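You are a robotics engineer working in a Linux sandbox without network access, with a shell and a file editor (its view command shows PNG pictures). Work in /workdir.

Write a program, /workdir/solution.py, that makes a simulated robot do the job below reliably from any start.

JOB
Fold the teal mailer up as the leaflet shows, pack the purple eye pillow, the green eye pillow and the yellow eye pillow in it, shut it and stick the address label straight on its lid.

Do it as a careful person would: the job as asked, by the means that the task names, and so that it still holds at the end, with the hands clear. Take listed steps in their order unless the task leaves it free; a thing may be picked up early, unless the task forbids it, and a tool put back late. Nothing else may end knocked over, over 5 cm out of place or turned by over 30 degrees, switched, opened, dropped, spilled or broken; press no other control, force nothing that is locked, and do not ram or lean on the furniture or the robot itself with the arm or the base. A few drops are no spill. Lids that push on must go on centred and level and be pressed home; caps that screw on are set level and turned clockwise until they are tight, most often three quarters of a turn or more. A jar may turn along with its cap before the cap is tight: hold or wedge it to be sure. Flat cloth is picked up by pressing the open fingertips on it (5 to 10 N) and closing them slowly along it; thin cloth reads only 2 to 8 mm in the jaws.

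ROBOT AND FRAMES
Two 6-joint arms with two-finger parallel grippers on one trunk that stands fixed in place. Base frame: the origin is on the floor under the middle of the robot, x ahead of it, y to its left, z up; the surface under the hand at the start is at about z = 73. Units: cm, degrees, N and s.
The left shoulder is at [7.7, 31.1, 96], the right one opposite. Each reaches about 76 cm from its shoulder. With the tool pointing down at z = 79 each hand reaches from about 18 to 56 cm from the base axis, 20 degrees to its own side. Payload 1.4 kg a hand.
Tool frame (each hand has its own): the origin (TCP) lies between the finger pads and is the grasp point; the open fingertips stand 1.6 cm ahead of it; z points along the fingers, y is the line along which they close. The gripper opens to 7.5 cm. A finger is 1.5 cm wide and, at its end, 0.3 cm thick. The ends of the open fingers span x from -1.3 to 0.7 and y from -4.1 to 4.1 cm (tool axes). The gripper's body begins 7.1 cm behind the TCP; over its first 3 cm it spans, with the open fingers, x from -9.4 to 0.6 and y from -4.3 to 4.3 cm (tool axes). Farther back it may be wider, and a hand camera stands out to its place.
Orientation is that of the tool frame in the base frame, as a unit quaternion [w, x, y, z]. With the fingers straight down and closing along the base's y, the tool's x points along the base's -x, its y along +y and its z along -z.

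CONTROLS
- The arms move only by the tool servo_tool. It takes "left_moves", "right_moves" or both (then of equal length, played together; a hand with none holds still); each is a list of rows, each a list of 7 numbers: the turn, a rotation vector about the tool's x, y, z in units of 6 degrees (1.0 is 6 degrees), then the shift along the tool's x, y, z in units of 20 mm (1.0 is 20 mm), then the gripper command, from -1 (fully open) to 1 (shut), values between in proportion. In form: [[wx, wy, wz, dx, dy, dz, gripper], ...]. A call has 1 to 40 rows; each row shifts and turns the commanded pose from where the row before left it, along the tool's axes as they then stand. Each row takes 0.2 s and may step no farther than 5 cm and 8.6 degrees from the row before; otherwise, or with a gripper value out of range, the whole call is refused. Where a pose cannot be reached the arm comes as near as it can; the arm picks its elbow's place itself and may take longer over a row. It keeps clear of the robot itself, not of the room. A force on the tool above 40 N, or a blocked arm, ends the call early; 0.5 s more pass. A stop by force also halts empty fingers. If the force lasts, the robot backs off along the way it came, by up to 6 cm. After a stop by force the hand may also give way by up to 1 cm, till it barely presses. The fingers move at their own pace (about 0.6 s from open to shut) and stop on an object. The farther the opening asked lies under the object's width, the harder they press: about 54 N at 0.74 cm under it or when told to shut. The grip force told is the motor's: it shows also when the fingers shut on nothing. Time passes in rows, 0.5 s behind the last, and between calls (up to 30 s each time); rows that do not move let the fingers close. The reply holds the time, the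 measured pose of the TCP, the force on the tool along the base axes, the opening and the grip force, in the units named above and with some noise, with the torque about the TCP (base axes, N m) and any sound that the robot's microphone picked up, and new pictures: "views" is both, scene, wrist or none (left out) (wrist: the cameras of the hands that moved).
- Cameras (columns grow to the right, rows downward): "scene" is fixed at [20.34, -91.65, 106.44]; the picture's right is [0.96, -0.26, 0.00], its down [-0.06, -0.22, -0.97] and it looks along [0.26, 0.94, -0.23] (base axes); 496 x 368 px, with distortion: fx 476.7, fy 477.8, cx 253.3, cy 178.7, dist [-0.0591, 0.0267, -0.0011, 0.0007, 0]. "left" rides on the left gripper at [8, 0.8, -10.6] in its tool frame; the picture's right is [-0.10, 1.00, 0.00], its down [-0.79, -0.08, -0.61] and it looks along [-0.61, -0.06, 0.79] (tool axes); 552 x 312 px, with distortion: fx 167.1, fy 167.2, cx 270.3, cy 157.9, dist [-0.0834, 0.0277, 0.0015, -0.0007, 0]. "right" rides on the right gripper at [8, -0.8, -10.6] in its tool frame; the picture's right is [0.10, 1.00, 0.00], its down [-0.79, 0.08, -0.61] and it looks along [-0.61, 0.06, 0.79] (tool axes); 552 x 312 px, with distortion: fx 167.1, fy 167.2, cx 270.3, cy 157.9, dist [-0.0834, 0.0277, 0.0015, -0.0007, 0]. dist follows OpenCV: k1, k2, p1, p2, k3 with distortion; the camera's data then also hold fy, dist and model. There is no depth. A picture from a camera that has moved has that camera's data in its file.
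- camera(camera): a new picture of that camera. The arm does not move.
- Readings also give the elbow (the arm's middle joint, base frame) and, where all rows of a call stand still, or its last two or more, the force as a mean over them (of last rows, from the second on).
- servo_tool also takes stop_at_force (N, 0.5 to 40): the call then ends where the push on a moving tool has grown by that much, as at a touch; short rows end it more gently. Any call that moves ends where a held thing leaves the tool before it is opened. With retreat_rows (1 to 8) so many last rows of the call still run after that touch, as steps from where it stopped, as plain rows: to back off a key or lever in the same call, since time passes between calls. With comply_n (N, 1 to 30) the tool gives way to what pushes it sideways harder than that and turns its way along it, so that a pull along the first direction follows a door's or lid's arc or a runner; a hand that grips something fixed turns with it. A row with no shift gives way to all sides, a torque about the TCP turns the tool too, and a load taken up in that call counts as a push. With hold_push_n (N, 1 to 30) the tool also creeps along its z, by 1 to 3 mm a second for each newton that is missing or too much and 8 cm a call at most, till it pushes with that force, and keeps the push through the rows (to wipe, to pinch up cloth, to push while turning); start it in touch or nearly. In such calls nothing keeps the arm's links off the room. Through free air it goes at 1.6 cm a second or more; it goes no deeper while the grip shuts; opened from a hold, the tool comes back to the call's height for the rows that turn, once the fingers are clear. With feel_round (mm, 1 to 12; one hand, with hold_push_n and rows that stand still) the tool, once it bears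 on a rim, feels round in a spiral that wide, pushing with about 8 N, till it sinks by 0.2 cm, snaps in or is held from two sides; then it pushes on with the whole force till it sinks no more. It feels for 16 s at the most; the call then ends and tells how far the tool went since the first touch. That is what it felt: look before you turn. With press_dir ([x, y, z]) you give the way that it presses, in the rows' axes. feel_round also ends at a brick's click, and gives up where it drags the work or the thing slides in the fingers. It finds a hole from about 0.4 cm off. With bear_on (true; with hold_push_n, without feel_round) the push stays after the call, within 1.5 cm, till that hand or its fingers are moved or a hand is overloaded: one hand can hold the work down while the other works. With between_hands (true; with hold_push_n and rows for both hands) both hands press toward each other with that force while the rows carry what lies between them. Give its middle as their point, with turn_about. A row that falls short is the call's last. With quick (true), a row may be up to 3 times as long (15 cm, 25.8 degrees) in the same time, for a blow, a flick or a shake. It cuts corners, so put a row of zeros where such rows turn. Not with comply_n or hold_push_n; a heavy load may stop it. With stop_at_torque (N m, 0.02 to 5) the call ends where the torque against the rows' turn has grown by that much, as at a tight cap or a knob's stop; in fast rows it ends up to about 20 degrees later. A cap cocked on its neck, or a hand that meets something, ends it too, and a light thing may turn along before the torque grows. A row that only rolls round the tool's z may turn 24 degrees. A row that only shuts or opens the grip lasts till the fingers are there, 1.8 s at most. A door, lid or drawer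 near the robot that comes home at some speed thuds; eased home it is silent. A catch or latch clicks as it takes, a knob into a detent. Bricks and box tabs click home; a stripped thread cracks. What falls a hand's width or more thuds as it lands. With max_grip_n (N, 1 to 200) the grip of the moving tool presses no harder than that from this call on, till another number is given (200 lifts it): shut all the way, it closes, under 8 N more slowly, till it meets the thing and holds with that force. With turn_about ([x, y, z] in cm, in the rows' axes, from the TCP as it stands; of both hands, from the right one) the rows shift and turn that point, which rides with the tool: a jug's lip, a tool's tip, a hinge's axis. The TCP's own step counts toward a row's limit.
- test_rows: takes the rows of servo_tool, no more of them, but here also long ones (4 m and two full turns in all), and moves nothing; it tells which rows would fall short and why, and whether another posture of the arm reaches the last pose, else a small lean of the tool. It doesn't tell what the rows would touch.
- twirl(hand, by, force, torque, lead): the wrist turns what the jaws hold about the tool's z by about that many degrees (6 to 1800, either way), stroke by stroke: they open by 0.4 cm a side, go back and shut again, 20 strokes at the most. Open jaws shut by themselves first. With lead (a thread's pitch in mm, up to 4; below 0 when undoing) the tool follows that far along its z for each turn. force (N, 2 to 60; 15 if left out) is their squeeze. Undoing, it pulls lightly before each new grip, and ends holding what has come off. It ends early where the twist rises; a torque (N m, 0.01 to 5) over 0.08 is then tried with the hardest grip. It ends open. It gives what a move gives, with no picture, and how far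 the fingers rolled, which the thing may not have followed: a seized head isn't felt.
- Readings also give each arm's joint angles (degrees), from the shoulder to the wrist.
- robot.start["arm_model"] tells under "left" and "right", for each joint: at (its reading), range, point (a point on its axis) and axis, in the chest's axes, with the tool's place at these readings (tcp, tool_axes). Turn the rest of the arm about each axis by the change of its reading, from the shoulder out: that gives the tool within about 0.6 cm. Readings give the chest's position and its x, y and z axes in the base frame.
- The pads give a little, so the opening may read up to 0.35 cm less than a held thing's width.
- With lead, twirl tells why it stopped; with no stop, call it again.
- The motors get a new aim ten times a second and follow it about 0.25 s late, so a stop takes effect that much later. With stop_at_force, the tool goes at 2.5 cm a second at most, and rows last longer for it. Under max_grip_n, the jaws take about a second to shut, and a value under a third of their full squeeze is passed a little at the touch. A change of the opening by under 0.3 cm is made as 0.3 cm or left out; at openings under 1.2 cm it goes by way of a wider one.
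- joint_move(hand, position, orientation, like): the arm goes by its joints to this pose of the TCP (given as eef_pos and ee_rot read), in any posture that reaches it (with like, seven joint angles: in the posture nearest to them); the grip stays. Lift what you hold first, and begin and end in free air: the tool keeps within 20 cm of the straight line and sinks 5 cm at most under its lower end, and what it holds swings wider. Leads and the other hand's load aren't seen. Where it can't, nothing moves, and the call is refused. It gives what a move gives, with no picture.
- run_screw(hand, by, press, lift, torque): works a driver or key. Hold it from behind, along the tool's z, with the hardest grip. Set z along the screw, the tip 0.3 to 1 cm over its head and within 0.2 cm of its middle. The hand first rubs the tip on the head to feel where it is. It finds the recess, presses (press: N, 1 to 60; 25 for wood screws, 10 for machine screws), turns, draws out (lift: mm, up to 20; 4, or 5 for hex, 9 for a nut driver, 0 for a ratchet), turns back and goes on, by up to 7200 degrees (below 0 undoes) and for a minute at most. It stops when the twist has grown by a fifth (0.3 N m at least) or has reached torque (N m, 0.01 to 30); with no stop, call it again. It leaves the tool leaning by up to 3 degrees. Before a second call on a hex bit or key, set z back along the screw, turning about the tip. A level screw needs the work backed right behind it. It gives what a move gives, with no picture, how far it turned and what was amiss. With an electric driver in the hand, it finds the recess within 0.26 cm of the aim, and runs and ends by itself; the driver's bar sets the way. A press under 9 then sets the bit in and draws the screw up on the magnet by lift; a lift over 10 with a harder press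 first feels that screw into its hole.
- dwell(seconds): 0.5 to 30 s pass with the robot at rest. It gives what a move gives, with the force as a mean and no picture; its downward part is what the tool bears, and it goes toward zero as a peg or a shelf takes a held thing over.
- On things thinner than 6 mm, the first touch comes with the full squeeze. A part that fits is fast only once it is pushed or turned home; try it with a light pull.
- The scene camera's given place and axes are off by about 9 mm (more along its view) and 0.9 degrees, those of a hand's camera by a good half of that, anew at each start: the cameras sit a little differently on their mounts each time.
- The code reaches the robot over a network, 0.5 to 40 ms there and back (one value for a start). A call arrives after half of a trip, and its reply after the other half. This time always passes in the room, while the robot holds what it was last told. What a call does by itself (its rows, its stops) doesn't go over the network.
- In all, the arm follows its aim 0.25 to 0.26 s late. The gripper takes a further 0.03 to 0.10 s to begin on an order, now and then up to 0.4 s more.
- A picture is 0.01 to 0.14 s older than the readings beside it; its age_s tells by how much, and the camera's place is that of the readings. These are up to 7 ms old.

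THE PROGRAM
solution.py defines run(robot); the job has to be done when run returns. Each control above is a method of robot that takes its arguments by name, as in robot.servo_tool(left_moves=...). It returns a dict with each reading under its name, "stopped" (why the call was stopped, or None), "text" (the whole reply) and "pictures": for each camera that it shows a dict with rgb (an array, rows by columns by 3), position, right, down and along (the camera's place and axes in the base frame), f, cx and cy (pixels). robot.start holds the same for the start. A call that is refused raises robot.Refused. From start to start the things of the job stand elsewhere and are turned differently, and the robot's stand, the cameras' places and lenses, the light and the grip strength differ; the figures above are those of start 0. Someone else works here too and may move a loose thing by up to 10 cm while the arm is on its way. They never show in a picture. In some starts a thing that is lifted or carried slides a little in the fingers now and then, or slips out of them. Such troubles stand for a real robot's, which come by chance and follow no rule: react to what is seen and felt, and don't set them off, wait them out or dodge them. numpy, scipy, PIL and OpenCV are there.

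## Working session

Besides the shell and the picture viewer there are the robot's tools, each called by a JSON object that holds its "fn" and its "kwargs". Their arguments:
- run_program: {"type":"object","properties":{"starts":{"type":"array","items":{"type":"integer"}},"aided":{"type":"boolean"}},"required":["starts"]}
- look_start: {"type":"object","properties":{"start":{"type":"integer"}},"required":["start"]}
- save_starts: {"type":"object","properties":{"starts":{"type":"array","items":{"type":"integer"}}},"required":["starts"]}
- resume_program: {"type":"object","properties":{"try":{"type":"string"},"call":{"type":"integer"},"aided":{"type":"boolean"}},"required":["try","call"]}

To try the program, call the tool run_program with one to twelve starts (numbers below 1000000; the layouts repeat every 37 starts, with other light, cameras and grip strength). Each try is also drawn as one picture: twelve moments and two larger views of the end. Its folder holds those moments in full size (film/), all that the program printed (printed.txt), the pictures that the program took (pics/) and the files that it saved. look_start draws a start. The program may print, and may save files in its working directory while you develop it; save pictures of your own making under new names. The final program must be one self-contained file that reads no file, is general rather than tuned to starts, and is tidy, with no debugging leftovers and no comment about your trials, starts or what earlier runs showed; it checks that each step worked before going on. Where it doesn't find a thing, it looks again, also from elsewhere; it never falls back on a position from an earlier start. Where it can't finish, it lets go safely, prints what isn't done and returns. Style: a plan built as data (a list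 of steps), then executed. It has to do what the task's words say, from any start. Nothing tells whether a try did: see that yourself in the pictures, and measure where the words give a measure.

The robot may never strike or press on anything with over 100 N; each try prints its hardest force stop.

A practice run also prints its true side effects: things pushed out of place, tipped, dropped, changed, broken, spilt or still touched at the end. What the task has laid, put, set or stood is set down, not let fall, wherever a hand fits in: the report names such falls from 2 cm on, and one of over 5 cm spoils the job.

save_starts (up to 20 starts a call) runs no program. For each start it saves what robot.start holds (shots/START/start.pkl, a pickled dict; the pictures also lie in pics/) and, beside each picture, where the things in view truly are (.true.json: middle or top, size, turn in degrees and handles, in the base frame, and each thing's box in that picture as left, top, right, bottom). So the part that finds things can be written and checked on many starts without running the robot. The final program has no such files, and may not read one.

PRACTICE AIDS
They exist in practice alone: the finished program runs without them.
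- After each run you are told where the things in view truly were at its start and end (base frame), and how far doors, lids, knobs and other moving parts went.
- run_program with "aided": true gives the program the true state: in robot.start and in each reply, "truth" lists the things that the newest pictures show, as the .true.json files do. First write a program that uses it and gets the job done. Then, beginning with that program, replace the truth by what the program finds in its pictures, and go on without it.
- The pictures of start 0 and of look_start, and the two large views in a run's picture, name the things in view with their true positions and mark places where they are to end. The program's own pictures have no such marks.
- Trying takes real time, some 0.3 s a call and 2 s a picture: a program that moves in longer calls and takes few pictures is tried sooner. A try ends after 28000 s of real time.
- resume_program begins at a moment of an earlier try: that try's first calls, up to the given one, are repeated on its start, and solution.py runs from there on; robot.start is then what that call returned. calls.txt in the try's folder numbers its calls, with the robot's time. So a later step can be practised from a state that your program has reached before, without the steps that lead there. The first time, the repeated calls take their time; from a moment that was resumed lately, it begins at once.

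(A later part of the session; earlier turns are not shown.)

```bash
cd /workdir; cat src/7a_poses.py; cat src/9_plan.py
```

```text
# ---------------------------------------------------------------- how the hands stand to the card

def flat_pinch(card, u, v, length, R, opening):
    """One finger on a crease at (u, v), the other beyond the edge of the panel; the tool point is the former."""
    out = card.towards(0, np.sign(v))
    R = rot(np.cross(out, EZ), -2.3) @ R
    at = tip(-np.sign(R[:, 1] @ out) * (opening / 2 + .15), -.3 - .7 * np.clip(8 * R[2, 0], -1, 1))
    return Way(card.at(u, v, .25) - out * max(opening - length - .45, .15), R, opening, at)


def rolled(card, way, a):
    """A flat pinch, rolled about its crease so that the panel rises."""
    return way.turned(way.p, rot(card.towards(np.sign((way.p - card.centre) @ card.axes()[:, 1]), 0), a))


def pin(card, u, v, *tilts):
    return Way(card.at(u, v, .3), card.ori(*tilts), 0, tip())


def under_lid(card, a, rest=0, o=None, du=None):
    """The left hand's lower finger bears the lid while the back wall stands at a degrees."""
    along, behind = card.towards(cosd(a), 0, sind(a)), lambda a: card.towards(sind(a), 0, -cosd(a))
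    r, o = ramp(a, 8, 12, 25, 9, 100, 9, 135, 9.8), (.7 if a < 60 else 2.5) if o is None else o
    du = ramp(a, 10, -.2, 40, -.25, 70, -.3, 90, -.3, 115, -.12, 145, -.1) if du is None else du
    wrist = card.towards(du, 1, ramp(a, 10, .4, 25, .3, 60, .25, 90, .3, 115, .35, 145, .42))
    p = card.at(6.65, ramp(a, 8, 10.5, 25, 8.6, 70, 8.6, 100, 8.9), .15) + r * along + .3 * behind(a)
    R = frame(-wrist, y=behind(a - ramp(a, 90, 0, 115, 15)))
    return Way(p, R, o, tip(o / 2 + .15), -behind(a) * crease(a, 21, rest) / r)


def under_wing(card, v):
    return under_lid(card, 3, o=3).slack(p=card.at(19, v, .4))


def round_lid(card, a):
    """Open fingers on either side of the lid, and the way there."""
    way = under_lid(card, a, du=0).slack(o=6, at=tip(1.1))
    return [way.but(card.towards(0, 8, 2.4)), way]


def behind_wall(card, a, rest=0, push=0, out=0):
    """Shut fingers behind the lid and, farther over, behind the back wall itself."""
    r, behind = ramp(a, 80, 10, 90, 9.5, 102, 8, 115, 5.3), card.towards(sind(a), 0, -cosd(a))
    p = card.at(6.65 + r * cosd(a), ramp(a, 80, 9, 102, 8) + out, .15 + r * sind(a)) + .45 * behind
    tilt, lean = ramp(a, 80, 62, 115, 40, 140, 20), ramp(a, 60, 12, 75, 5, 115, -15, 140, -10)
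    R = card.ori(tilt, lean, ramp(a, 80, 75, 140, 62))
    return Way(p, R, 0, tip(), -behind * (push + crease(a, 21, rest) / r))


def ear_handle(card, a, o=0, out=0):
    """The left front ear between the fingers, with the front wall at a degrees."""
    R, swing = card.axes() @ rot(EY, a), ramp(a, 0, 0, 20, 12, 45, 25, 70, 33)
    up, along = -R[:, 0], R @ vec(0, cosd(30), sind(30))
    fingers = frame(-along * cosd(swing) - up * sind(swing), y=R @ vec(0, sind(30), -cosd(30)))
    force = R[:, 2] * crease(a, 21) / 3.4 * (o == 0)
    return Way(card.at(-6.65, 10.5 + out, .15) + 3.6 * up + 2.2 * along, fingers, o, tip(), force)


def wall_clamp(card, o, push=9, u=-6.1):
    """The right hand's rear finger stands on the base, behind the front wall."""
    return Way(card.at(u, -7.5, .3), card.ori(-20, 2 * (o < 1), 90), o, tip(-o / 2), -push * EZ)


def behind_ear(card, h, wall, a):
    """Shut fingers that push an ear which stands at a degrees."""
    k, name = SIDE[h], f'{h} {wall} ear'
    R, t = card.frames({name: a})[name]
    if wall == 'back':
        u = ramp(a, 30, 9.5, 80, 9.95)
        tilts = (ramp(a, 10, -12, 60, -25, 100, -35, 150, -42), k * ramp(a, 0, 47, 100, 32, 165, 22),
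                 k * ramp(a, 20, 0, 60, 15))
    else:
        u, tilts = -9.95, (ramp(a, 100, 0, 150, 10), k * ramp(a, 100, 20, 150, 30), k * 30)
    p = t + R @ vec(u, k * 14.8, ramp(a, -26, -1.9, 0, -1.3, 60, -.7))
    return Way(p, card.ori(*tilts), 0, tip(), R[:, 2] * crease(a, 6) / 4.3)


def beside_ear(card, h, wall, a):
    """From where the fingers get behind an ear."""
    return behind_ear(card, h, wall, a).slack(card.towards(0, 3 * SIDE[h], 2.5) if wall == 'back' else 5 * EZ)


def ear_tips(card, a, o=0, push=0):
    """The tips of both left ears between the fingers, with the back wall at a degrees."""
    p = card.on('left back ear', 7.85, 15.6, 0, {'back': a, 'left back ear': 90})
    return Way(p, card.ori(ramp(a, 70, -52, 91, -40)), o, tip(), -push * EZ)


def before_wing(card, h, u):
    return Way(card.at(u, SIDE[h] * 13.4, 13.5), card.ori(-40, SIDE[h] * 25), 0, tip(x=-1))


def under_side(card, h, v):
    return Way(card.at(0, SIDE[h] * v, .8), card.ori(-33, SIDE[h] * 48), 0, tip())


def rolling(card, h, outer, bend, r, lean, o=None):
    """One finger on the inner wall, r from its crease. With no opening given, the other bears the outer wall."""
    def way(a):
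        return vec(cosd(a), sind(a))

    k, top, inner = SIDE[h], ramp(bend, 0, 0, 40, 9, 100, 16, 150, 25, 180, 70), outer + bend
    lever, normal = 6.53 * way(outer) + .68 * way(outer + top) + r * way(inner), way(inner + 90)
    p, force = vec(10.8, .15) + lever - .33 * normal, normal * crease(outer, 13) / max(lever @ way(inner), 8)
    if outer > 80:
        force = ramp(inner, 140, -1.5, 180, -2, 255, -1), min(normal[1] * (crease(bend - top, 13) / r + .7), -.5)
    if o is None:
        o = max((.15 - (lever - .33 * normal) @ way(outer - 90)) / (way(-lean) @ way(outer - 90)) - .15, .9)
    R = card.ori(ramp(inner, 205, -33, 255, -42), k * lean)
    return Way(card.at(1.5, k * p[0], p[1]), R, o, tip(-k * (o / 2 + .15)), card.towards(0, k * force[0], force[1]))


def rolls(card, h, flat):
    """The waypoints that roll a side wall up and over, as far as 55 degrees past level."""
    rising = ((10, 12, 4.8), (14, 20, 4.4), (25, 35, 3.8), (40, 48, 3.5)) if flat else (
        (6, 46, 2.4), (18, 50, 2.4), (32, 54, 2.6), (45, 57, 3))
    return [rolling(card, h, *stage) for stage in (
        *((*stage, 50, 0) for stage in rising), (56, 60, 3.4, 50, 3), (67, 66, 3.8, 50, 6.5), (80, 72, 4.2, 50),
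        (91, 90, 4.6, 36), (91, 115, 4.7, 20), (91, 145, 4.6, 8))]


def side_grip(card, h, u, z, tilt, o):
    return Way(card.at(u, SIDE[h] * 10.46, z), card.ori(tilt), o, tip())


def palm_on_side(card, h, o):
    return Way(card.at(-4.3, SIDE[h] * 10.46, 7.2), card.ori(-50.5), o, vec(.5, 0, -7.1))


def face_grip(card, h, name, u, v, swing, o, angles, forward=0, up=1):
    """Fingers from the side on both faces of the lid or one of its flaps."""
    R, t = card.frames(angles)[name]
    fingers = R @ frame((-sind(swing), -SIDE[h] * cosd(swing), 0), x=-EX * up)
    return Way(t + R @ vec(u, SIDE[h] * v, forward), fingers, o, tip())


def tuck_grip(card, a, o=0, v=6.8):
    way = face_grip(card, LEFT, 'tuck', 29.3, v, 15, o, {'tuck': a}, up=-1)
    return way.but(T=card.towards(0, -1) * crease(a, 19) / 100 * (o == 0))


def wing_grip(card, h, a, o=0, v=11.8):
    way = face_grip(card, h, f'{h} wing', 20.3, v, 32, o, {f'{h} wing': a})
    return way.but(T=-SIDE[h] * EZ * crease(a, 12) / 100 * (o == 0))


def beside_lid(card, h, a, gap, v):
    """One finger behind the lid, which stands at a degrees, and the other so far in front of it."""
    u, swing = (20.6, 15) if h == LEFT else (21.6, 17)
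    return face_grip(card, h, 'lid', u, v, swing, gap + .8, {'lid': a}, gap / 2 - .4)


def behind_wing(card, h, a, rest):
    r = ramp(a, 40, 2.7, 90, 3.7, 120, 4)
    way = beside_lid(card, h, card.angle['lid'], r * sind(a) + .15, 9.7 + r * cosd(a) + .15 * sind(a))
    return way.but(F=card.towards(0, -SIDE[h]) * crease(a + 4, 12, rest) / r * sind(a))


def lid_grip(card, h, a, share=1.):
    """The lid and its folded wing between the fingers, with its hinge pressed down."""
    way, force = beside_lid(card, h, a, 1.1, 6.6), -5 * EZ
    torque = np.cross(card.at(6.65, SIDE[h] * 7, 6.65) - way.p, force) + card.towards(0, -1) * crease(a, 19)
    return way.but(o=0, F=force * share, T=torque * share / 100)


def backstop(card):
    return Way(card.at(7.3, 2, 5.6), card.ori(47, 0, 75), 0, tip())


def straddle(card, lid, tuck, r, tilt, o=None):
    """One finger on the tuck flap, r from its crease, and the other on the lid."""
    def way(a):
        return card.towards(-sind(a), 0, cosd(a))

    corner, across = card.at(6.65, 0, 6.66) + 12.94 * way(lid), card.towards(cosd(tilt), 0, -sind(tilt))
    p, normal = corner + r * way(lid + tuck) - .15 * way(lid + tuck + 90), -way(lid + 90)
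    if o is None:
        o = np.clip(((corner - p) @ normal + .15) / (across @ normal), 0, 7.5)
    R = frame(card.towards(-sind(tilt), 0, -cosd(tilt)), x=card.towards(0, -1))
    bend = crease(tuck, 19, 49) / r
    pull = (crease(lid, 21, 30) - bend * (r + 12.94 * cosd(tuck))) / (12.94 * sind(tuck))
    force = bend * way(lid + tuck + 90) + pull * way(lid + tuck)
    return Way(p, R @ rot(EY, -10), o, tip(-np.sign(R[:, 1] @ across) * o / 2), force)


def level_pinch(p, heading, dip, o):
    """Fingers one above the other."""
    return Way(p, frame(vec(cosd(heading) * cosd(dip), sind(heading) * cosd(dip), -sind(dip)), y=-EZ), o, tip())


def label_hold(swing):
    """How the fingers hold the label: their swing from its long side, and their place along and across it."""
    return swing, -3.2, -swing / 40


def label_grip(label, hold, o=0):
    """The end of the label that hangs over its feeder, between the fingers."""
    swing, along, across = hold
    return level_pinch(label.centre + label.R @ vec(along, across, 0), label.yaw + swing, 30, o)


def on_lid(card, u, z=0):
    """A point of the line along which the label is to lie."""
    return card.on('lid', 19.7 - u, -2, -.15 - z)


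def laying(card, hold, a, z=0):
    """The held end of the label, which leans by a degrees and whose far end is z above the lid."""
    swing, along, across = hold
    p = on_lid(card, 4.5 - (4.5 - along) * cosd(a), (4.5 - along) * sind(a) + z) + card.towards(0, across)
    return level_pinch(p, card.yaw + swing, np.clip(a - 3, 22, 30), 0)


def showing(card):
    """The held label, with its face to the left hand."""
    return level_pinch(card.at(-3, -3, 15), 60, 28, 0)


def watching(point, axes, slant, roll):
    """The left hand's camera looks at a point from 19 cm, about along the z of these axes."""
    return Way(point, axes @ rot(EY, slant) @ rot(EZ, roll) @ rot(EY, -16) @ DOWN, 7.5, vec(2.8, .8, 7.7))


def on_label(card, u, *tilts):
    return Way(on_lid(card, u), card.ori(*tilts), 0, tip())


def pillow_grip(pillow, turn, tilt, along, lean, twist=0):
    p = pillow.centre + rot(EZ, pillow.yaw + turn) @ vec(along, 0, -.55 + 3 * abs(sind(lean)) + .5 * abs(sind(tilt)))
    return Way(p, rot(EZ, pillow.yaw + turn + twist) @ rot(EX, -lean) @ rot(EY, tilt) @ DOWN, 7.5, tip())


def pillow_balls(pillow, way):
    """Balls that fill a pillow, in the frame of the tool that has gripped it."""
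    points = pillow.centre + vec(*itertools.product((-5, -2.5, 2.5, 5), (-1.8, 1.8), (0,))) @ pillow.R.T
    return np.c_[(points - way.point()) @ way.R, np.full((len(points), 2), (.9, FINGER))]


def stacked(card, level):
    return Block(card.at(1, 0, .3 + PILLOW[2] * (level + .5)), card.yaw + 90, PILLOW, 0)


# The waypoints that decide where the card should lie for each part of the work.

def flat_work(card):
    pinch = flat_pinch(card, 19.6, 9.7, 5.34, card.ori(-35), 6.6)
    return {LEFT: [pinch, rolled(card, pinch, 38), under_wing(card, 16.7),
                   *(under_lid(card, a) for a in (8, 25, 55, 90, 120, 146)), round_lid(card, 70)[0],
                   behind_wall(card, 59, out=8), *(behind_wall(card, a) for a in (70, 110, 156))],
            RIGHT: [pin(card, -3.5, -9.2, -12, -50), pin(card, -5.2, -14.8, 5, -35)]}


def front_work(card):
    card = card.copy(angles={'front': 86, 'back': 75})
    return {LEFT: [flat_pinch(card, -9.5, 10.5, 6.02, card.ori(), 7.3), ear_handle(card, 0, 2.2, 5),
                   ear_handle(card, 70), round_lid(card, 80)[0], ear_tips(card, 69), ear_tips(card, 91),
                   *(behind_ear(card, LEFT, wall, a) for wall in ('front', 'back') for a in (-26, 60, 160))],
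            RIGHT: [pin(card, .5, -6, -22, -25), wall_clamp(card, 7.5), wall_clamp(card, 0)]}


def side_work(card, h):
    card = card.copy(angles={'front': 86, 'back': 90})
    return {h: [under_side(card, h, 25.7), *rolls(card, h, True), palm_on_side(card, h, 0),
                before_wing(card, h, 11.2), beside_ear(card, h, 'back', -26),
                *(behind_ear(card, h, wall, a) for wall in ('front', 'back') for a in (-26, 60, 160))],
            OTHER[h]: [ear_tips(card, 91) if h == RIGHT else side_grip(card, RIGHT, 1.5, 1, -38, 0)]}


def lid_work(card):
    card = card.copy(angles={'back': 90})
    ways = {h: [wing_grip(card, h, 3, 3.5, 17.5), wing_grip(card, h, 78), beside_lid(card, h, 0, 1.7, 16.5),
                lid_grip(card, h, 0)] for h in HANDS}
    ways[LEFT] += [tuck_grip(card, 0, 3, 12), tuck_grip(card, 50), tuck_grip(card, 104), lid_grip(card, LEFT, 58)]
    ways[RIGHT] += [side_grip(card, RIGHT, -1, 3, -42, 0)]
    return ways


def pack_work(card):
    return {LEFT: [pillow_grip(stacked(card, 0), 180, tilt, 0, -12).but(z * EZ) for tilt in (0, -20) for z in (0, 9)],
            RIGHT: [side_grip(card, RIGHT, -1, 3, -42, 0)]}


def shut_work(card):
    card, hold = card.copy(angles={'back': 90, 'lid': 90}), label_hold(0)
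    return {LEFT: [backstop(card).but(card.towards(1.5, 0, 1)), beside_lid(card, LEFT, 29, 3.4, 15),
                   lid_grip(card, LEFT, 29)],
            RIGHT: [straddle(card, 30, 49, 3.9, -20), straddle(card, 56, 114, 3.6, -30), laying(card, hold, 33, 3),
                    laying(card, hold, 6).but(card.towards(-5, 0))]}


# ---------------------------------------------------------------- the plan

# A stage has its steps and, afterwards, the steps that take the hands off. When a step fails, the hands let go, the
# card is looked at and the stage starts anew, unless the test in `done` tells that its work is done by then.
Stage = collections.namedtuple('Stage', 'name steps afterwards done', defaults=([], None))
PLAN = [
    Stage('find the things', [('survey',), ('choose_sites',)]),
    Stage('clear the work place', [('clear_pillows',)], [('home', LEFT)]),
    Stage('lay the mailer straight', [('lay_straight',)]),
    Stage('raise the back wall', [('prise', 'left wing', 19.6, 9.7, 5.34, (-35, -45), 38, 11), ('raise_back',)],
          done=('bent', 'back', 45)),
    Stage('crease the back wall', [('crease_back',)]),
    Stage('slide the mailer back', [('carry_by_lid',)], [('home', RIGHT)]),
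    Stage('fold the front and the right side',
          [('clamp_front',), ('fold_ear', LEFT, 'back'), ('fold_ear', LEFT, 'front'), ('tap_back',), ('hold_ears',),
           ('fold_ear', RIGHT, 'back'), ('fold_ear', RIGHT, 'front'), ('clear_wing', RIGHT), ('lock_side', RIGHT)],
          [('off_side', LEFT), ('home', LEFT), ('seat_side', RIGHT), ('off_side', RIGHT)], ('locked', RIGHT)),
    Stage('fold the left side',
          [('take_tray', LEFT, 1.5, 1, -38, 12), ('fold_ear', LEFT, 'back'), ('fold_ear', LEFT, 'front'),
           ('clear_wing', LEFT), ('lock_side', LEFT)],
          [('off_side', LEFT), ('home', LEFT), ('slide_tray', 'pack', 1), ('off_side', RIGHT), ('home', RIGHT)],
          ('locked', LEFT)),
    *[Stage(f'pack the {colour} eye pillow', [('pack', colour)]) for colour in COLOURS],
    Stage('fold the flaps of the lid',
          [('home', LEFT), ('take_tray', 'lid', -1, 3, -42, 10), ('fold_tuck',), ('start_wing', LEFT),
           ('fold_wing', LEFT), ('off_side', RIGHT), ('start_wing', RIGHT), ('fold_wing', RIGHT),
           ('off_wing', RIGHT, 0, 2), ('crease_lid',)], done=('bent', 'lid', 18)),
    Stage('tuck the lid in', [('bend_tuck',), ('lower_lid',), ('press_lid',)], done=('bent', 'lid', 64)),
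    Stage('press the lid home', [('press_home',)], [('home', LEFT)]),
    Stage('take the label', [('take_label',)]),
    Stage('stick the label on', [('lay_label',), ('press_label',), ('check_label',)]),
    Stage('take the hands away', [('home', *HANDS)]),
]
ATTEMPTS = 3


def do_steps(job, steps):
    """Gives the trouble, if there is any."""
    try:
        for name, *arguments in steps:
            getattr(job, name)(*arguments)
    except (Trouble, job.driver.robot.Refused) as trouble:
        return trouble
    return None


def do_stage(job, stage):
    """Gives the last trouble if the stage has not worked in the end."""
    trouble = do_steps(job, stage.steps)
    for _ in range(ATTEMPTS - 1):
        if not trouble:
            break
        trouble = do_steps(job, [('recover',)])
        if not trouble and stage.done and getattr(job, stage.done[0])(*stage.done[1:]):
            return None
        trouble = trouble or do_steps(job, stage.steps)
    return trouble or do_steps(job, stage.afterwards) and do_steps(job, [('recover',)])


def run(robot):
    job = Job(robot)
    for i, stage in enumerate(PLAN):
        trouble = do_stage(job, stage)
        if trouble:
            job.give_up()
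            print(f'Could not {stage.name}: {trouble}. Not done: ' + ', '.join(rest.name for rest in PLAN[i:]) + '.')
            return
    print('The mailer is folded, packed, shut and labelled.')
```

```bash
cd /workdir; cat src/1_geometry.py src/2_arms.py
```

```text
"""Fold the teal mailer, pack the three eye pillows in it, shut it and label it.

The flat mailer first serves as a calibration pattern for the arms and cameras. From then on a hinged model of the
card is fitted to the pictures after each step. Lengths are in cm, angles in degrees and forces in N.
"""
import collections
import contextlib
import copy
import itertools
import re

import cv2
import numpy as np
from scipy.optimize import minimize
from scipy.spatial import cKDTree
from scipy.spatial.transform import Rotation

TABLE = 73.0
LEFT, RIGHT = HANDS = 'left', 'right'
SIDE = {LEFT: 1, RIGHT: -1}
OTHER = {LEFT: RIGHT, RIGHT: LEFT}
EX, EY, EZ = np.eye(3)
ZERO = np.zeros(3)
DOWN = np.diag([-1., 1, -1])


class Trouble(Exception):
    """A step did not work."""


# ---------------------------------------------------------------- geometry

def vec(*values):
    return np.array(values, float)


def sind(a):
    return np.sin(np.radians(a))


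def cosd(a):
    return np.cos(np.radians(a))


def norm(v):
    return np.linalg.norm(v, axis=-1)


def unit(v):
    v = np.asarray(v, float)
    return v / (norm(v)[..., None] + 1e-12)


def wrap(a, period=360):
    return (a + period / 2) % period - period / 2


def ramp(x, *pairs):
    """The polyline through x0, y0, x1, y1, ... at x."""
    return np.interp(x, pairs[::2], pairs[1::2])


def from_rotvec(v):
    return Rotation.from_rotvec(np.array(v, float)).as_matrix()


def to_rotvec(R):
    return Rotation.from_matrix(R).as_rotvec()


def rot(axis, degrees):
    return from_rotvec(np.multiply.outer(np.radians(degrees), unit(axis)))


def flip(R):
    return np.swapaxes(R, -1, -2)


def apply(R, v):
    return (R @ np.asarray(v, float)[..., None])[..., 0]


def frame(z, x=None, y=None):
    """The orientation with this z axis whose x (or y) axis lies nearest to the one given."""
    z = unit(z)
    y = unit(np.cross(z, x) if y is None else y - z * (y @ z))
    return np.column_stack([np.cross(y, z), y, z])


def tip(y=0., x=-.3):
    """A point at the end of the fingers, in the tool frame."""
    return vec(x, y, 1.55)


class Way:
    """A waypoint: the tool point `at` is at p, with orientation R and opening o, exerting force F and torque T."""

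    def __init__(self, p, R, o=None, at=ZERO, F=ZERO, T=ZERO, joint=False):
        self.p, self.R, self.o, self.at, self.F, self.T, self.joint = p, R, o, at, F, T, joint

    def point(self, at=ZERO):
        return self.p + self.R @ (at - self.at)

    def but(self, shift=ZERO, **changes):
        way = copy.copy(self)
        way.__dict__.update({'p': self.p + shift, 'joint': False, **changes})
        return way

    def slack(self, shift=ZERO, **changes):
        return self.but(shift, **{'F': ZERO, 'T': ZERO, **changes})

    def turned(self, about, R):
        return self.but(p=about + R @ (self.p - about), R=R @ self.R)


class Block:
    """An obstacle, to be passed at a distance of `room`."""

    def __init__(self, centre, yaw, size, room=1.):
        self.centre, self.yaw, self.half, self.room = vec(*centre), yaw, vec(*size) / 2, room
        self.R = rot(EZ, yaw)

    def distance(self, points):
        d = np.abs((points - self.centre) @ self.R) - self.half
        return norm(np.maximum(d, 0)) + np.minimum(d.max(-1), 0)


# ---------------------------------------------------------------- the arms

STIFFNESS = vec(80, 80, 80, 10, 10, 10)
PLAY = vec(.22, .32, .3, .28, .3, .25)
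RANGE = vec((-148, 173), (-88, 118), (22, 175), (-88, 88), (2, 178), (-118, 118))
UPPER, FORE, LINK, WRIST = 26.4, vec(-6, 0, 24.5), 7.39, vec(4.4, 0, 16.63)
FINGER, PALM, MOTOR, CAMERA, JOINT, FOREARM, UPPER_ARM = range(7)
# Spread of the errors of joint zeros, tool shift and turn, shoulder shift and turn, and joint scales.
ERROR_SPREAD = np.repeat([3, .1, .3, .7, .6, .8], [6, 3, 3, 3, 3, 6])


def hand_balls(opening, side):
    """Balls (x, y, z, radius, part) that fill the hand, in the tool frame."""
    balls = []
    for z, back, thick in ((1.3, -.9, .35), (0, -1.6, .6), (-1.5, -2.6, 1), (-3, -4, 1.4), (-4.5, -5.6, 1.9),
                           (-6, -7.6, 2.4)):
        r = max(thick / 2, .3)
        balls += [(x, k * (opening + thick) / 2, z, r, FINGER)
                  for k in (-1, 1) for x in np.linspace(back + r, .6 - r, max(2, int((.6 - back) / 1.2)))]
    balls += [(x, y, -8.6, 1.6, PALM) for x in (-7.9, -5.5, -3.3, -.9) for y in (-3.3, -1.1, 1.1, 3.3)]
    balls += [(-4.4, 0, z, 3, MOTOR) for z in (-12, -14.5, -17, -19)]
    balls += [(x, 0, -11, 1, CAMERA) for x in (0, 2, 4, 6)] + [(8.5, .8 * side, -11.2, 1.8, CAMERA)]
    return np.array(balls)


class Arm:
    """Kinematics of one arm, both as its motors read it and as it truly stands."""

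    def __init__(self, chest, hand):
        self.side = SIDE[hand]
        self.base = vec(*chest) + vec(6, 30 * self.side, 0)
        self.errors, self.offset, self.load = np.zeros(len(ERROR_SPREAD)), ZERO, np.zeros((0, 5))

    def chain(self, q):
        """Tool place and orientation as read, and a point on and the direction of each joint's axis."""
        q, k = np.moveaxis(q, -1, 0), self.side
        R1 = rot(EZ, -k * q[0])
        R2, R3, R4 = (R1 @ rot(EY, a) for a in np.cumsum(q[1:4], 0))
        R = R4 @ rot(EX, k * (90 - q[4])) @ rot(EZ, -k * q[5])
        P2 = self.base + 2 * R1[..., 0]
        P3 = P2 + UPPER * R2[..., 2]
        P4 = P3 + R3 @ FORE
        P5 = P4 + LINK * R4[..., 2]
        points = np.stack([P2 * 0 + self.base, P2, P3, P4, P5, P5], -2)
        axes = np.stack([-k * R1[..., 2], R1[..., 1], R1[..., 1], R1[..., 1], -k * R4[..., 0], -k * R[..., 2]], -2)
        return P5 + R @ WRIST, R, points, axes

    def inverse(self, p, R):
        """The joint angles at which the tool is read at this pose."""
        C, k, fore = p - R @ WRIST - self.base, self.side, norm(FORE)
        yaw = np.degrees(np.arctan2(C[..., 1], C[..., 0]))
        M = rot(EZ, -yaw) @ R
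        pitch = np.degrees(np.arctan2(M[..., 0, 2], M[..., 2, 2]) + np.pi / 4) % 360 - 45
        r, z = norm(C[..., :2]) - 2 - LINK * sind(pitch), C[..., 2] - LINK * cosd(pitch)
        bend = np.arccos(np.clip((r * r + z * z - UPPER ** 2 - fore ** 2) / (2 * UPPER * fore), -1, 1))
        q2 = np.degrees(np.arctan2(r, z) - np.arctan2(fore * np.sin(bend), UPPER + fore * np.cos(bend)))
        q3 = np.degrees(bend - np.arctan2(FORE[0], FORE[2]))
        q5 = 90 + k * np.degrees(np.arcsin(np.clip(M[..., 1, 2], -1, 1)))
        q6 = -k * np.degrees(np.arctan2(M[..., 1, 0], M[..., 1, 1]))
        return np.stack([-k * yaw, q2, q3, pitch - q2 - q3, q5, q6], -1)

    def true(self, q, errors=None):
        """Where the tool truly is at these joint readings."""
        e, offset = (self.errors, self.offset) if errors is None else (errors, ZERO)
        p, R = self.chain(q + e[:6] + e[18:] * (q - vec(30, 40, 95, 40, 90, 0)) / 57)[:2]
        lean, foot = from_rotvec(np.radians(e[15:18])), self.base - 4.1 * EZ
        R = lean @ R
        return foot + offset + e[12:15] + (p - foot) @ lean.T + R @ e[6:9], R @ from_rotvec(np.radians(e[9:12]))

    def solve(self, p, R):
        """The joint readings at which the tool truly has this pose."""
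        aim_p, aim_R = p, R
        for _ in range(5):
            q = self.inverse(aim_p, aim_R)
            got_p, got_R = self.true(q)
            aim_p, aim_R = aim_p + p - got_p, R @ flip(got_R) @ aim_R
        return q

    def nearest(self, p, R, at=ZERO):
        """As solve, but within the joints' ranges: the tool point `at` keeps its place and the orientation gives."""
        q, low, high = self.solve(p, R), RANGE[:, 0] + 2.5, RANGE[:, 1] - 2.5
        if ((q >= low) & (q <= high)).all():
            return q
        for _ in range(12):
            q = np.clip(q, low, high)
            (got_p, got_R), (points, axes) = self.true(q), self.chain(q)[2:]
            place = got_p + got_R @ at
            miss = np.concatenate([p + R @ at - place, 2 * to_rotvec(R @ flip(got_R))], -1)
            J = np.concatenate([np.cross(axes, place[..., None, :] - points), 2 * axes], -1)
            free = np.ones(q.shape, bool)
            for _ in range(3):
                K = J * free[..., None]
                step = np.linalg.solve(K @ flip(K) + .02 * np.eye(6), K @ miss[..., None])[..., 0]
                free &= ~((q <= low) & (step < 0) | (q >= high) & (step > 0))
            q = q + np.clip(np.degrees(step) * free, -15, 15)
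        return np.clip(q, low, high)

    def joints(self, way):
        return self.nearest(way.point(), way.R, way.at)

    def miss(self, q, way):
        """By how many cm and degrees the tool misses a waypoint."""
        p, R = self.true(q)
        return norm(way.p - p - R @ way.at), np.degrees(norm(to_rotvec(way.R @ R.T)))

    @staticmethod
    def margin(q):
        return np.minimum(q - RANGE[:, 0], RANGE[:, 1] - q).min(-1)

    def sag(self, q, way, share):
        """How far the soft joints must be commanded beyond q to exert that share of a waypoint's load."""
        p, R, points, axes = self.chain(q)
        levers = np.cross(axes, (p + R @ way.at)[..., None, :] - points) / 100
        return np.degrees((levers @ way.F + axes @ way.T) * share / STIFFNESS)

    def balls(self, q, opening):
        """Centres, radii and parts of balls that fill the arm."""
        p, R = self.true(q)
        points, axes = (np.moveaxis(a, -2, 0)[..., None, :] for a in self.chain(q)[2:])
        hand, t = np.r_[hand_balls(opening, self.side), self.load], np.linspace(0, 1, 8)[:, None]
        along = unit(points[3] - points[2])
        knee = points[2] + along * 1.4 + np.cross(along, axes[2]) * 5.8
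        centres = [p[..., None, :] + hand[:, :3] @ flip(R), points[4] + self.side * 5.45 * axes[4], points[3],
                   knee + (points[3] - knee) * t, points[1] + (points[2] - points[1]) * t]
        return (np.concatenate(centres, -2), np.r_[hand[:, 3], 3.4, 4, [3.3] * 8, [3.8] * 8],
                np.r_[hand[:, 4], JOINT, JOINT, [FOREARM] * 8, [UPPER_ARM] * 8])


def clearance(balls, other=None, card=None, blocks=None, fingers=False):
    """Room to spare at each posture, by obstacle. The fingers may touch the card unless `fingers` is set."""
    C, r, part = balls
    room = {'table': np.where(part > FINGER, C[..., 2] - 1.2, 999) - TABLE,
            'shelf': np.hypot(np.maximum(C[..., 0] - 16.5, 0), np.maximum(C[..., 2] - 83.4, 0)) - 1.8,
            'shoulder': norm(np.maximum(np.abs(np.abs(C) - vec(8, 30, 90)) - vec(7, 5, 9), 0)) - 1.2}
    room['shelf'][..., part == MOTOR] -= 1
    room['shelf'][..., part >= FOREARM] = room['shoulder'][..., part >= JOINT] = 99
    if other is not None:
        room['arm'] = (norm(C[..., None, :] - other[0]) - other[1]).min(-1) - 2.2
    if card is not None:
        room['card'] = np.where(fingers | (part > FINGER), card.query(C)[0] - .5, 99)
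    for name, block in (blocks or {}).items():
        room[name] = block.distance(C) - block.room
    return {name: (d - r).min(-1) for name, d in room.items()}


class Driver:
    """Leads the arms through waypoints, allowing for their calibration, softness and friction."""

    def __init__(self, robot):
        self.robot, self.last, self.clicks, self.adrift = robot, robot.start, 0, set()
        self.arm = {h: Arm(robot.start['chest position'], h) for h in HANDS}
        self.command, self.way, self.aim, self.lead, self.trim = {}, {}, {}, {}, {}
        for h in HANDS:
            self.restart(h, self.opening(h))

    def reading(self, h):
        return vec(*self.last[h + '_eef_pos']), Rotation.from_quat(np.roll(self.last[h + '_ee_rot'], -1)).as_matrix()

    def q(self, h):
        return self.arm[h].inverse(*self.reading(h))

    def pose(self, h):
        return self.arm[h].true(self.q(h))

    def point(self, h, at):
        p, R = self.pose(h)
        return p + R @ at

    def opening(self, h):
        return self.last[h + '_opening']

    def force(self, h):
        return vec(*self.last[h + '_ft_force'])

    def balls(self, h):
        return self.arm[h].balls(self.q(h), self.opening(h))

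    def restart(self, h, opening):
        """Go on from where the arm is."""
        self.command[h], self.aim[h], self.way[h] = self.reading(h), self.q(h), Way(*self.pose(h), opening)
        self.lead[h], self.trim[h] = np.zeros(6), np.zeros(6)

    def recalibrate(self, h, errors):
        self.arm[h].errors = errors
        self.way[h] = Way(*self.arm[h].true(self.aim[h]), self.way[h].o)

    def set_offset(self, h, offset):
        self.way[h], self.arm[h].offset = self.way[h].but(offset - self.arm[h].offset), offset

    def heard(self, reply):
        self.last = reply
        self.clicks += reply['text'].count('click')
        return reply

    def wait(self, seconds):
        self.heard(self.robot.dwell(seconds=seconds))

    def leg(self, h, end, q_end, rows):
        """The poses to command, row by row, on the way to the next waypoint."""
        arm, start, t = self.arm[h], self.way[h], np.arange(1, rows + 1)[:, None] / rows
        if end.joint:
            Q, self.trim[h] = self.aim[h] + (q_end - self.aim[h]) * t, np.zeros(6)
        else:
            R = start.R @ from_rotvec(to_rotvec(start.R.T @ end.R) * t)
            Q = arm.nearest(start.point(end.at) * (1 - t) + end.p * t - R @ end.at, R, end.at)
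        lead = []
        for step in np.diff(Q, axis=0, prepend=[self.aim[h]]):
            self.lead[h] = np.clip(self.lead[h] + 1.5 * step, -PLAY, PLAY)
            lead.append(self.lead[h])
        self.way[h], self.aim[h] = end, q_end
        places, turns = arm.chain(Q + lead + self.trim[h] + arm.sag(Q, start, 1 - t) + arm.sag(Q, end, t))[:2]
        return [(p, R, end.o) for p, R in zip(places, turns)]

    def goals(self, ways, speed, turn):
        ends = {h: [self.arm[h].joints(w) for w in ws] for h, ws in ways.items()}
        for h, ws in ways.items():
            if any((self.arm[h].miss(q, w) > vec(1.5, 25)).any() for q, w in zip(ends[h], ws)):
                raise Trouble(f'the {h} hand cannot reach')
        goals = {h: [] for h in ways}
        for i in range(len(next(iter(ways.values())))):
            seconds = .2
            for h, ws in ways.items():
                a, b = self.way[h], ws[i]
                seconds = max(seconds, np.abs(ends[h][i] - self.aim[h]).max() / max(turn, 40), norm(b.F - a.F) / 12,
                              norm(b.p - a.point(b.at)) / speed, np.degrees(norm(to_rotvec(a.R.T @ b.R))) / turn)
            for h, ws in ways.items():
                end = ws[i].but(o=self.way[h].o if ws[i].o is None else ws[i].o, joint=ws[i].joint)
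                goals[h] += self.leg(h, end, ends[h][i], int(np.ceil(seconds * 5 - 1e-3)))
        return goals

    def rows(self, goals):
        """The servo rows that lead through these commanded poses, and the goal that each row serves."""
        rows, now, serves = {h: [] for h in goals}, dict(self.command), []
        for i in range(len(next(iter(goals.values())))):
            steps = {h: (g[i][0] - now[h][0], to_rotvec(now[h][1].T @ g[i][1])) for h, g in goals.items()}
            n = int(max(max(norm(d) / 4.8, np.degrees(norm(w)) / 8.4) for d, w in steps.values())) + 1
            serves += [i] * n
            for h, (d, w) in steps.items():
                grip = np.clip(1 - goals[h][i][2] / 3.75, -1, 1)
                rows[h] += [np.r_[np.degrees(w) / 6 / n, d @ now[h][1] @ from_rotvec(w * j / n) / n / 2, grip].tolist()
                            for j in range(n)]
                now[h] = goals[h][i][:2]
        return rows, serves

    def move(self, ways, speed=10, turn=35, hold=0, grip=None):
        """Move one hand, or both together, through a waypoint or a list of them."""
        ways = {h: w if isinstance(w, list) else [w] for h, w in ways.items()}
        goals = {h: g + g[-1:] * hold for h, g in self.goals(ways, speed, turn).items()}
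        for _ in range(6):
            stop, done = self.play(goals, {'max_grip_n': grip} if grip else {})
            if not stop:
                self.command.update({h: g[-1][:2] for h, g in goals.items()})
                return self.synchronise(*self.adrift)
            if 'held thing' not in stop:
                break
            # Card that slides through the fingers on purpose ends the call too: play the remaining rows.
            goals = {h: g[done:] for h, g in goals.items()}
            self.command.update({h: g[0][:2] for h, g in goals.items()})
            self.synchronise(*HANDS)
        self.wait(1)
        for h in HANDS:
            self.restart(h, self.way[h].o)
        self.synchronise(*HANDS)
        raise Trouble(stop)

    def play(self, goals, options):
        """Gives the reason, if the rows were cut short, and the goal at which that was."""
        rows, serves = self.rows(goals)
        for first in range(0, len(serves), 40):
            part = {h + '_moves': r[first:first + 40] for h, r in rows.items()}
            reply = self.heard(self.robot.servo_tool(**part, **options))
            stop = reply['stopped'] or ('a pose is out of reach' if 'out of reach' in reply['text'] else '')
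            if stop:
                row = re.search(r'row (\d+)', stop)
                return stop, serves[min(first + int(row[1]) - 1 if row else first, len(serves) - 1)]
        return None, None

    def synchronise(self, *hands):
        """Rows are steps from the commanded pose, which is unknown after a stop: give that pose outright."""
        for h in hands:
            p, R = self.command[h]
            try:
                self.heard(self.robot.joint_move(hand=h, position=p.tolist(), like=self.last[h + '_joint angles'],
                                                 orientation=np.roll(Rotation.from_matrix(R).as_quat(), 1).tolist()))
                self.adrift.discard(h)
            except self.robot.Refused:
                self.adrift.add(h)

    def settle(self, h, tolerance=.15):
        """Trim away what the hand has come to rest off its waypoint."""
        way = self.way[h]
        for _ in range(3):
            miss, twist = self.arm[h].miss(self.q(h), Way(*self.arm[h].true(self.aim[h])))
            if miss < tolerance and twist < 6 * tolerance:
                break
            self.trim[h] = self.trim[h] + self.aim[h] - self.q(h)
            self.move({h: way.but()})
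```

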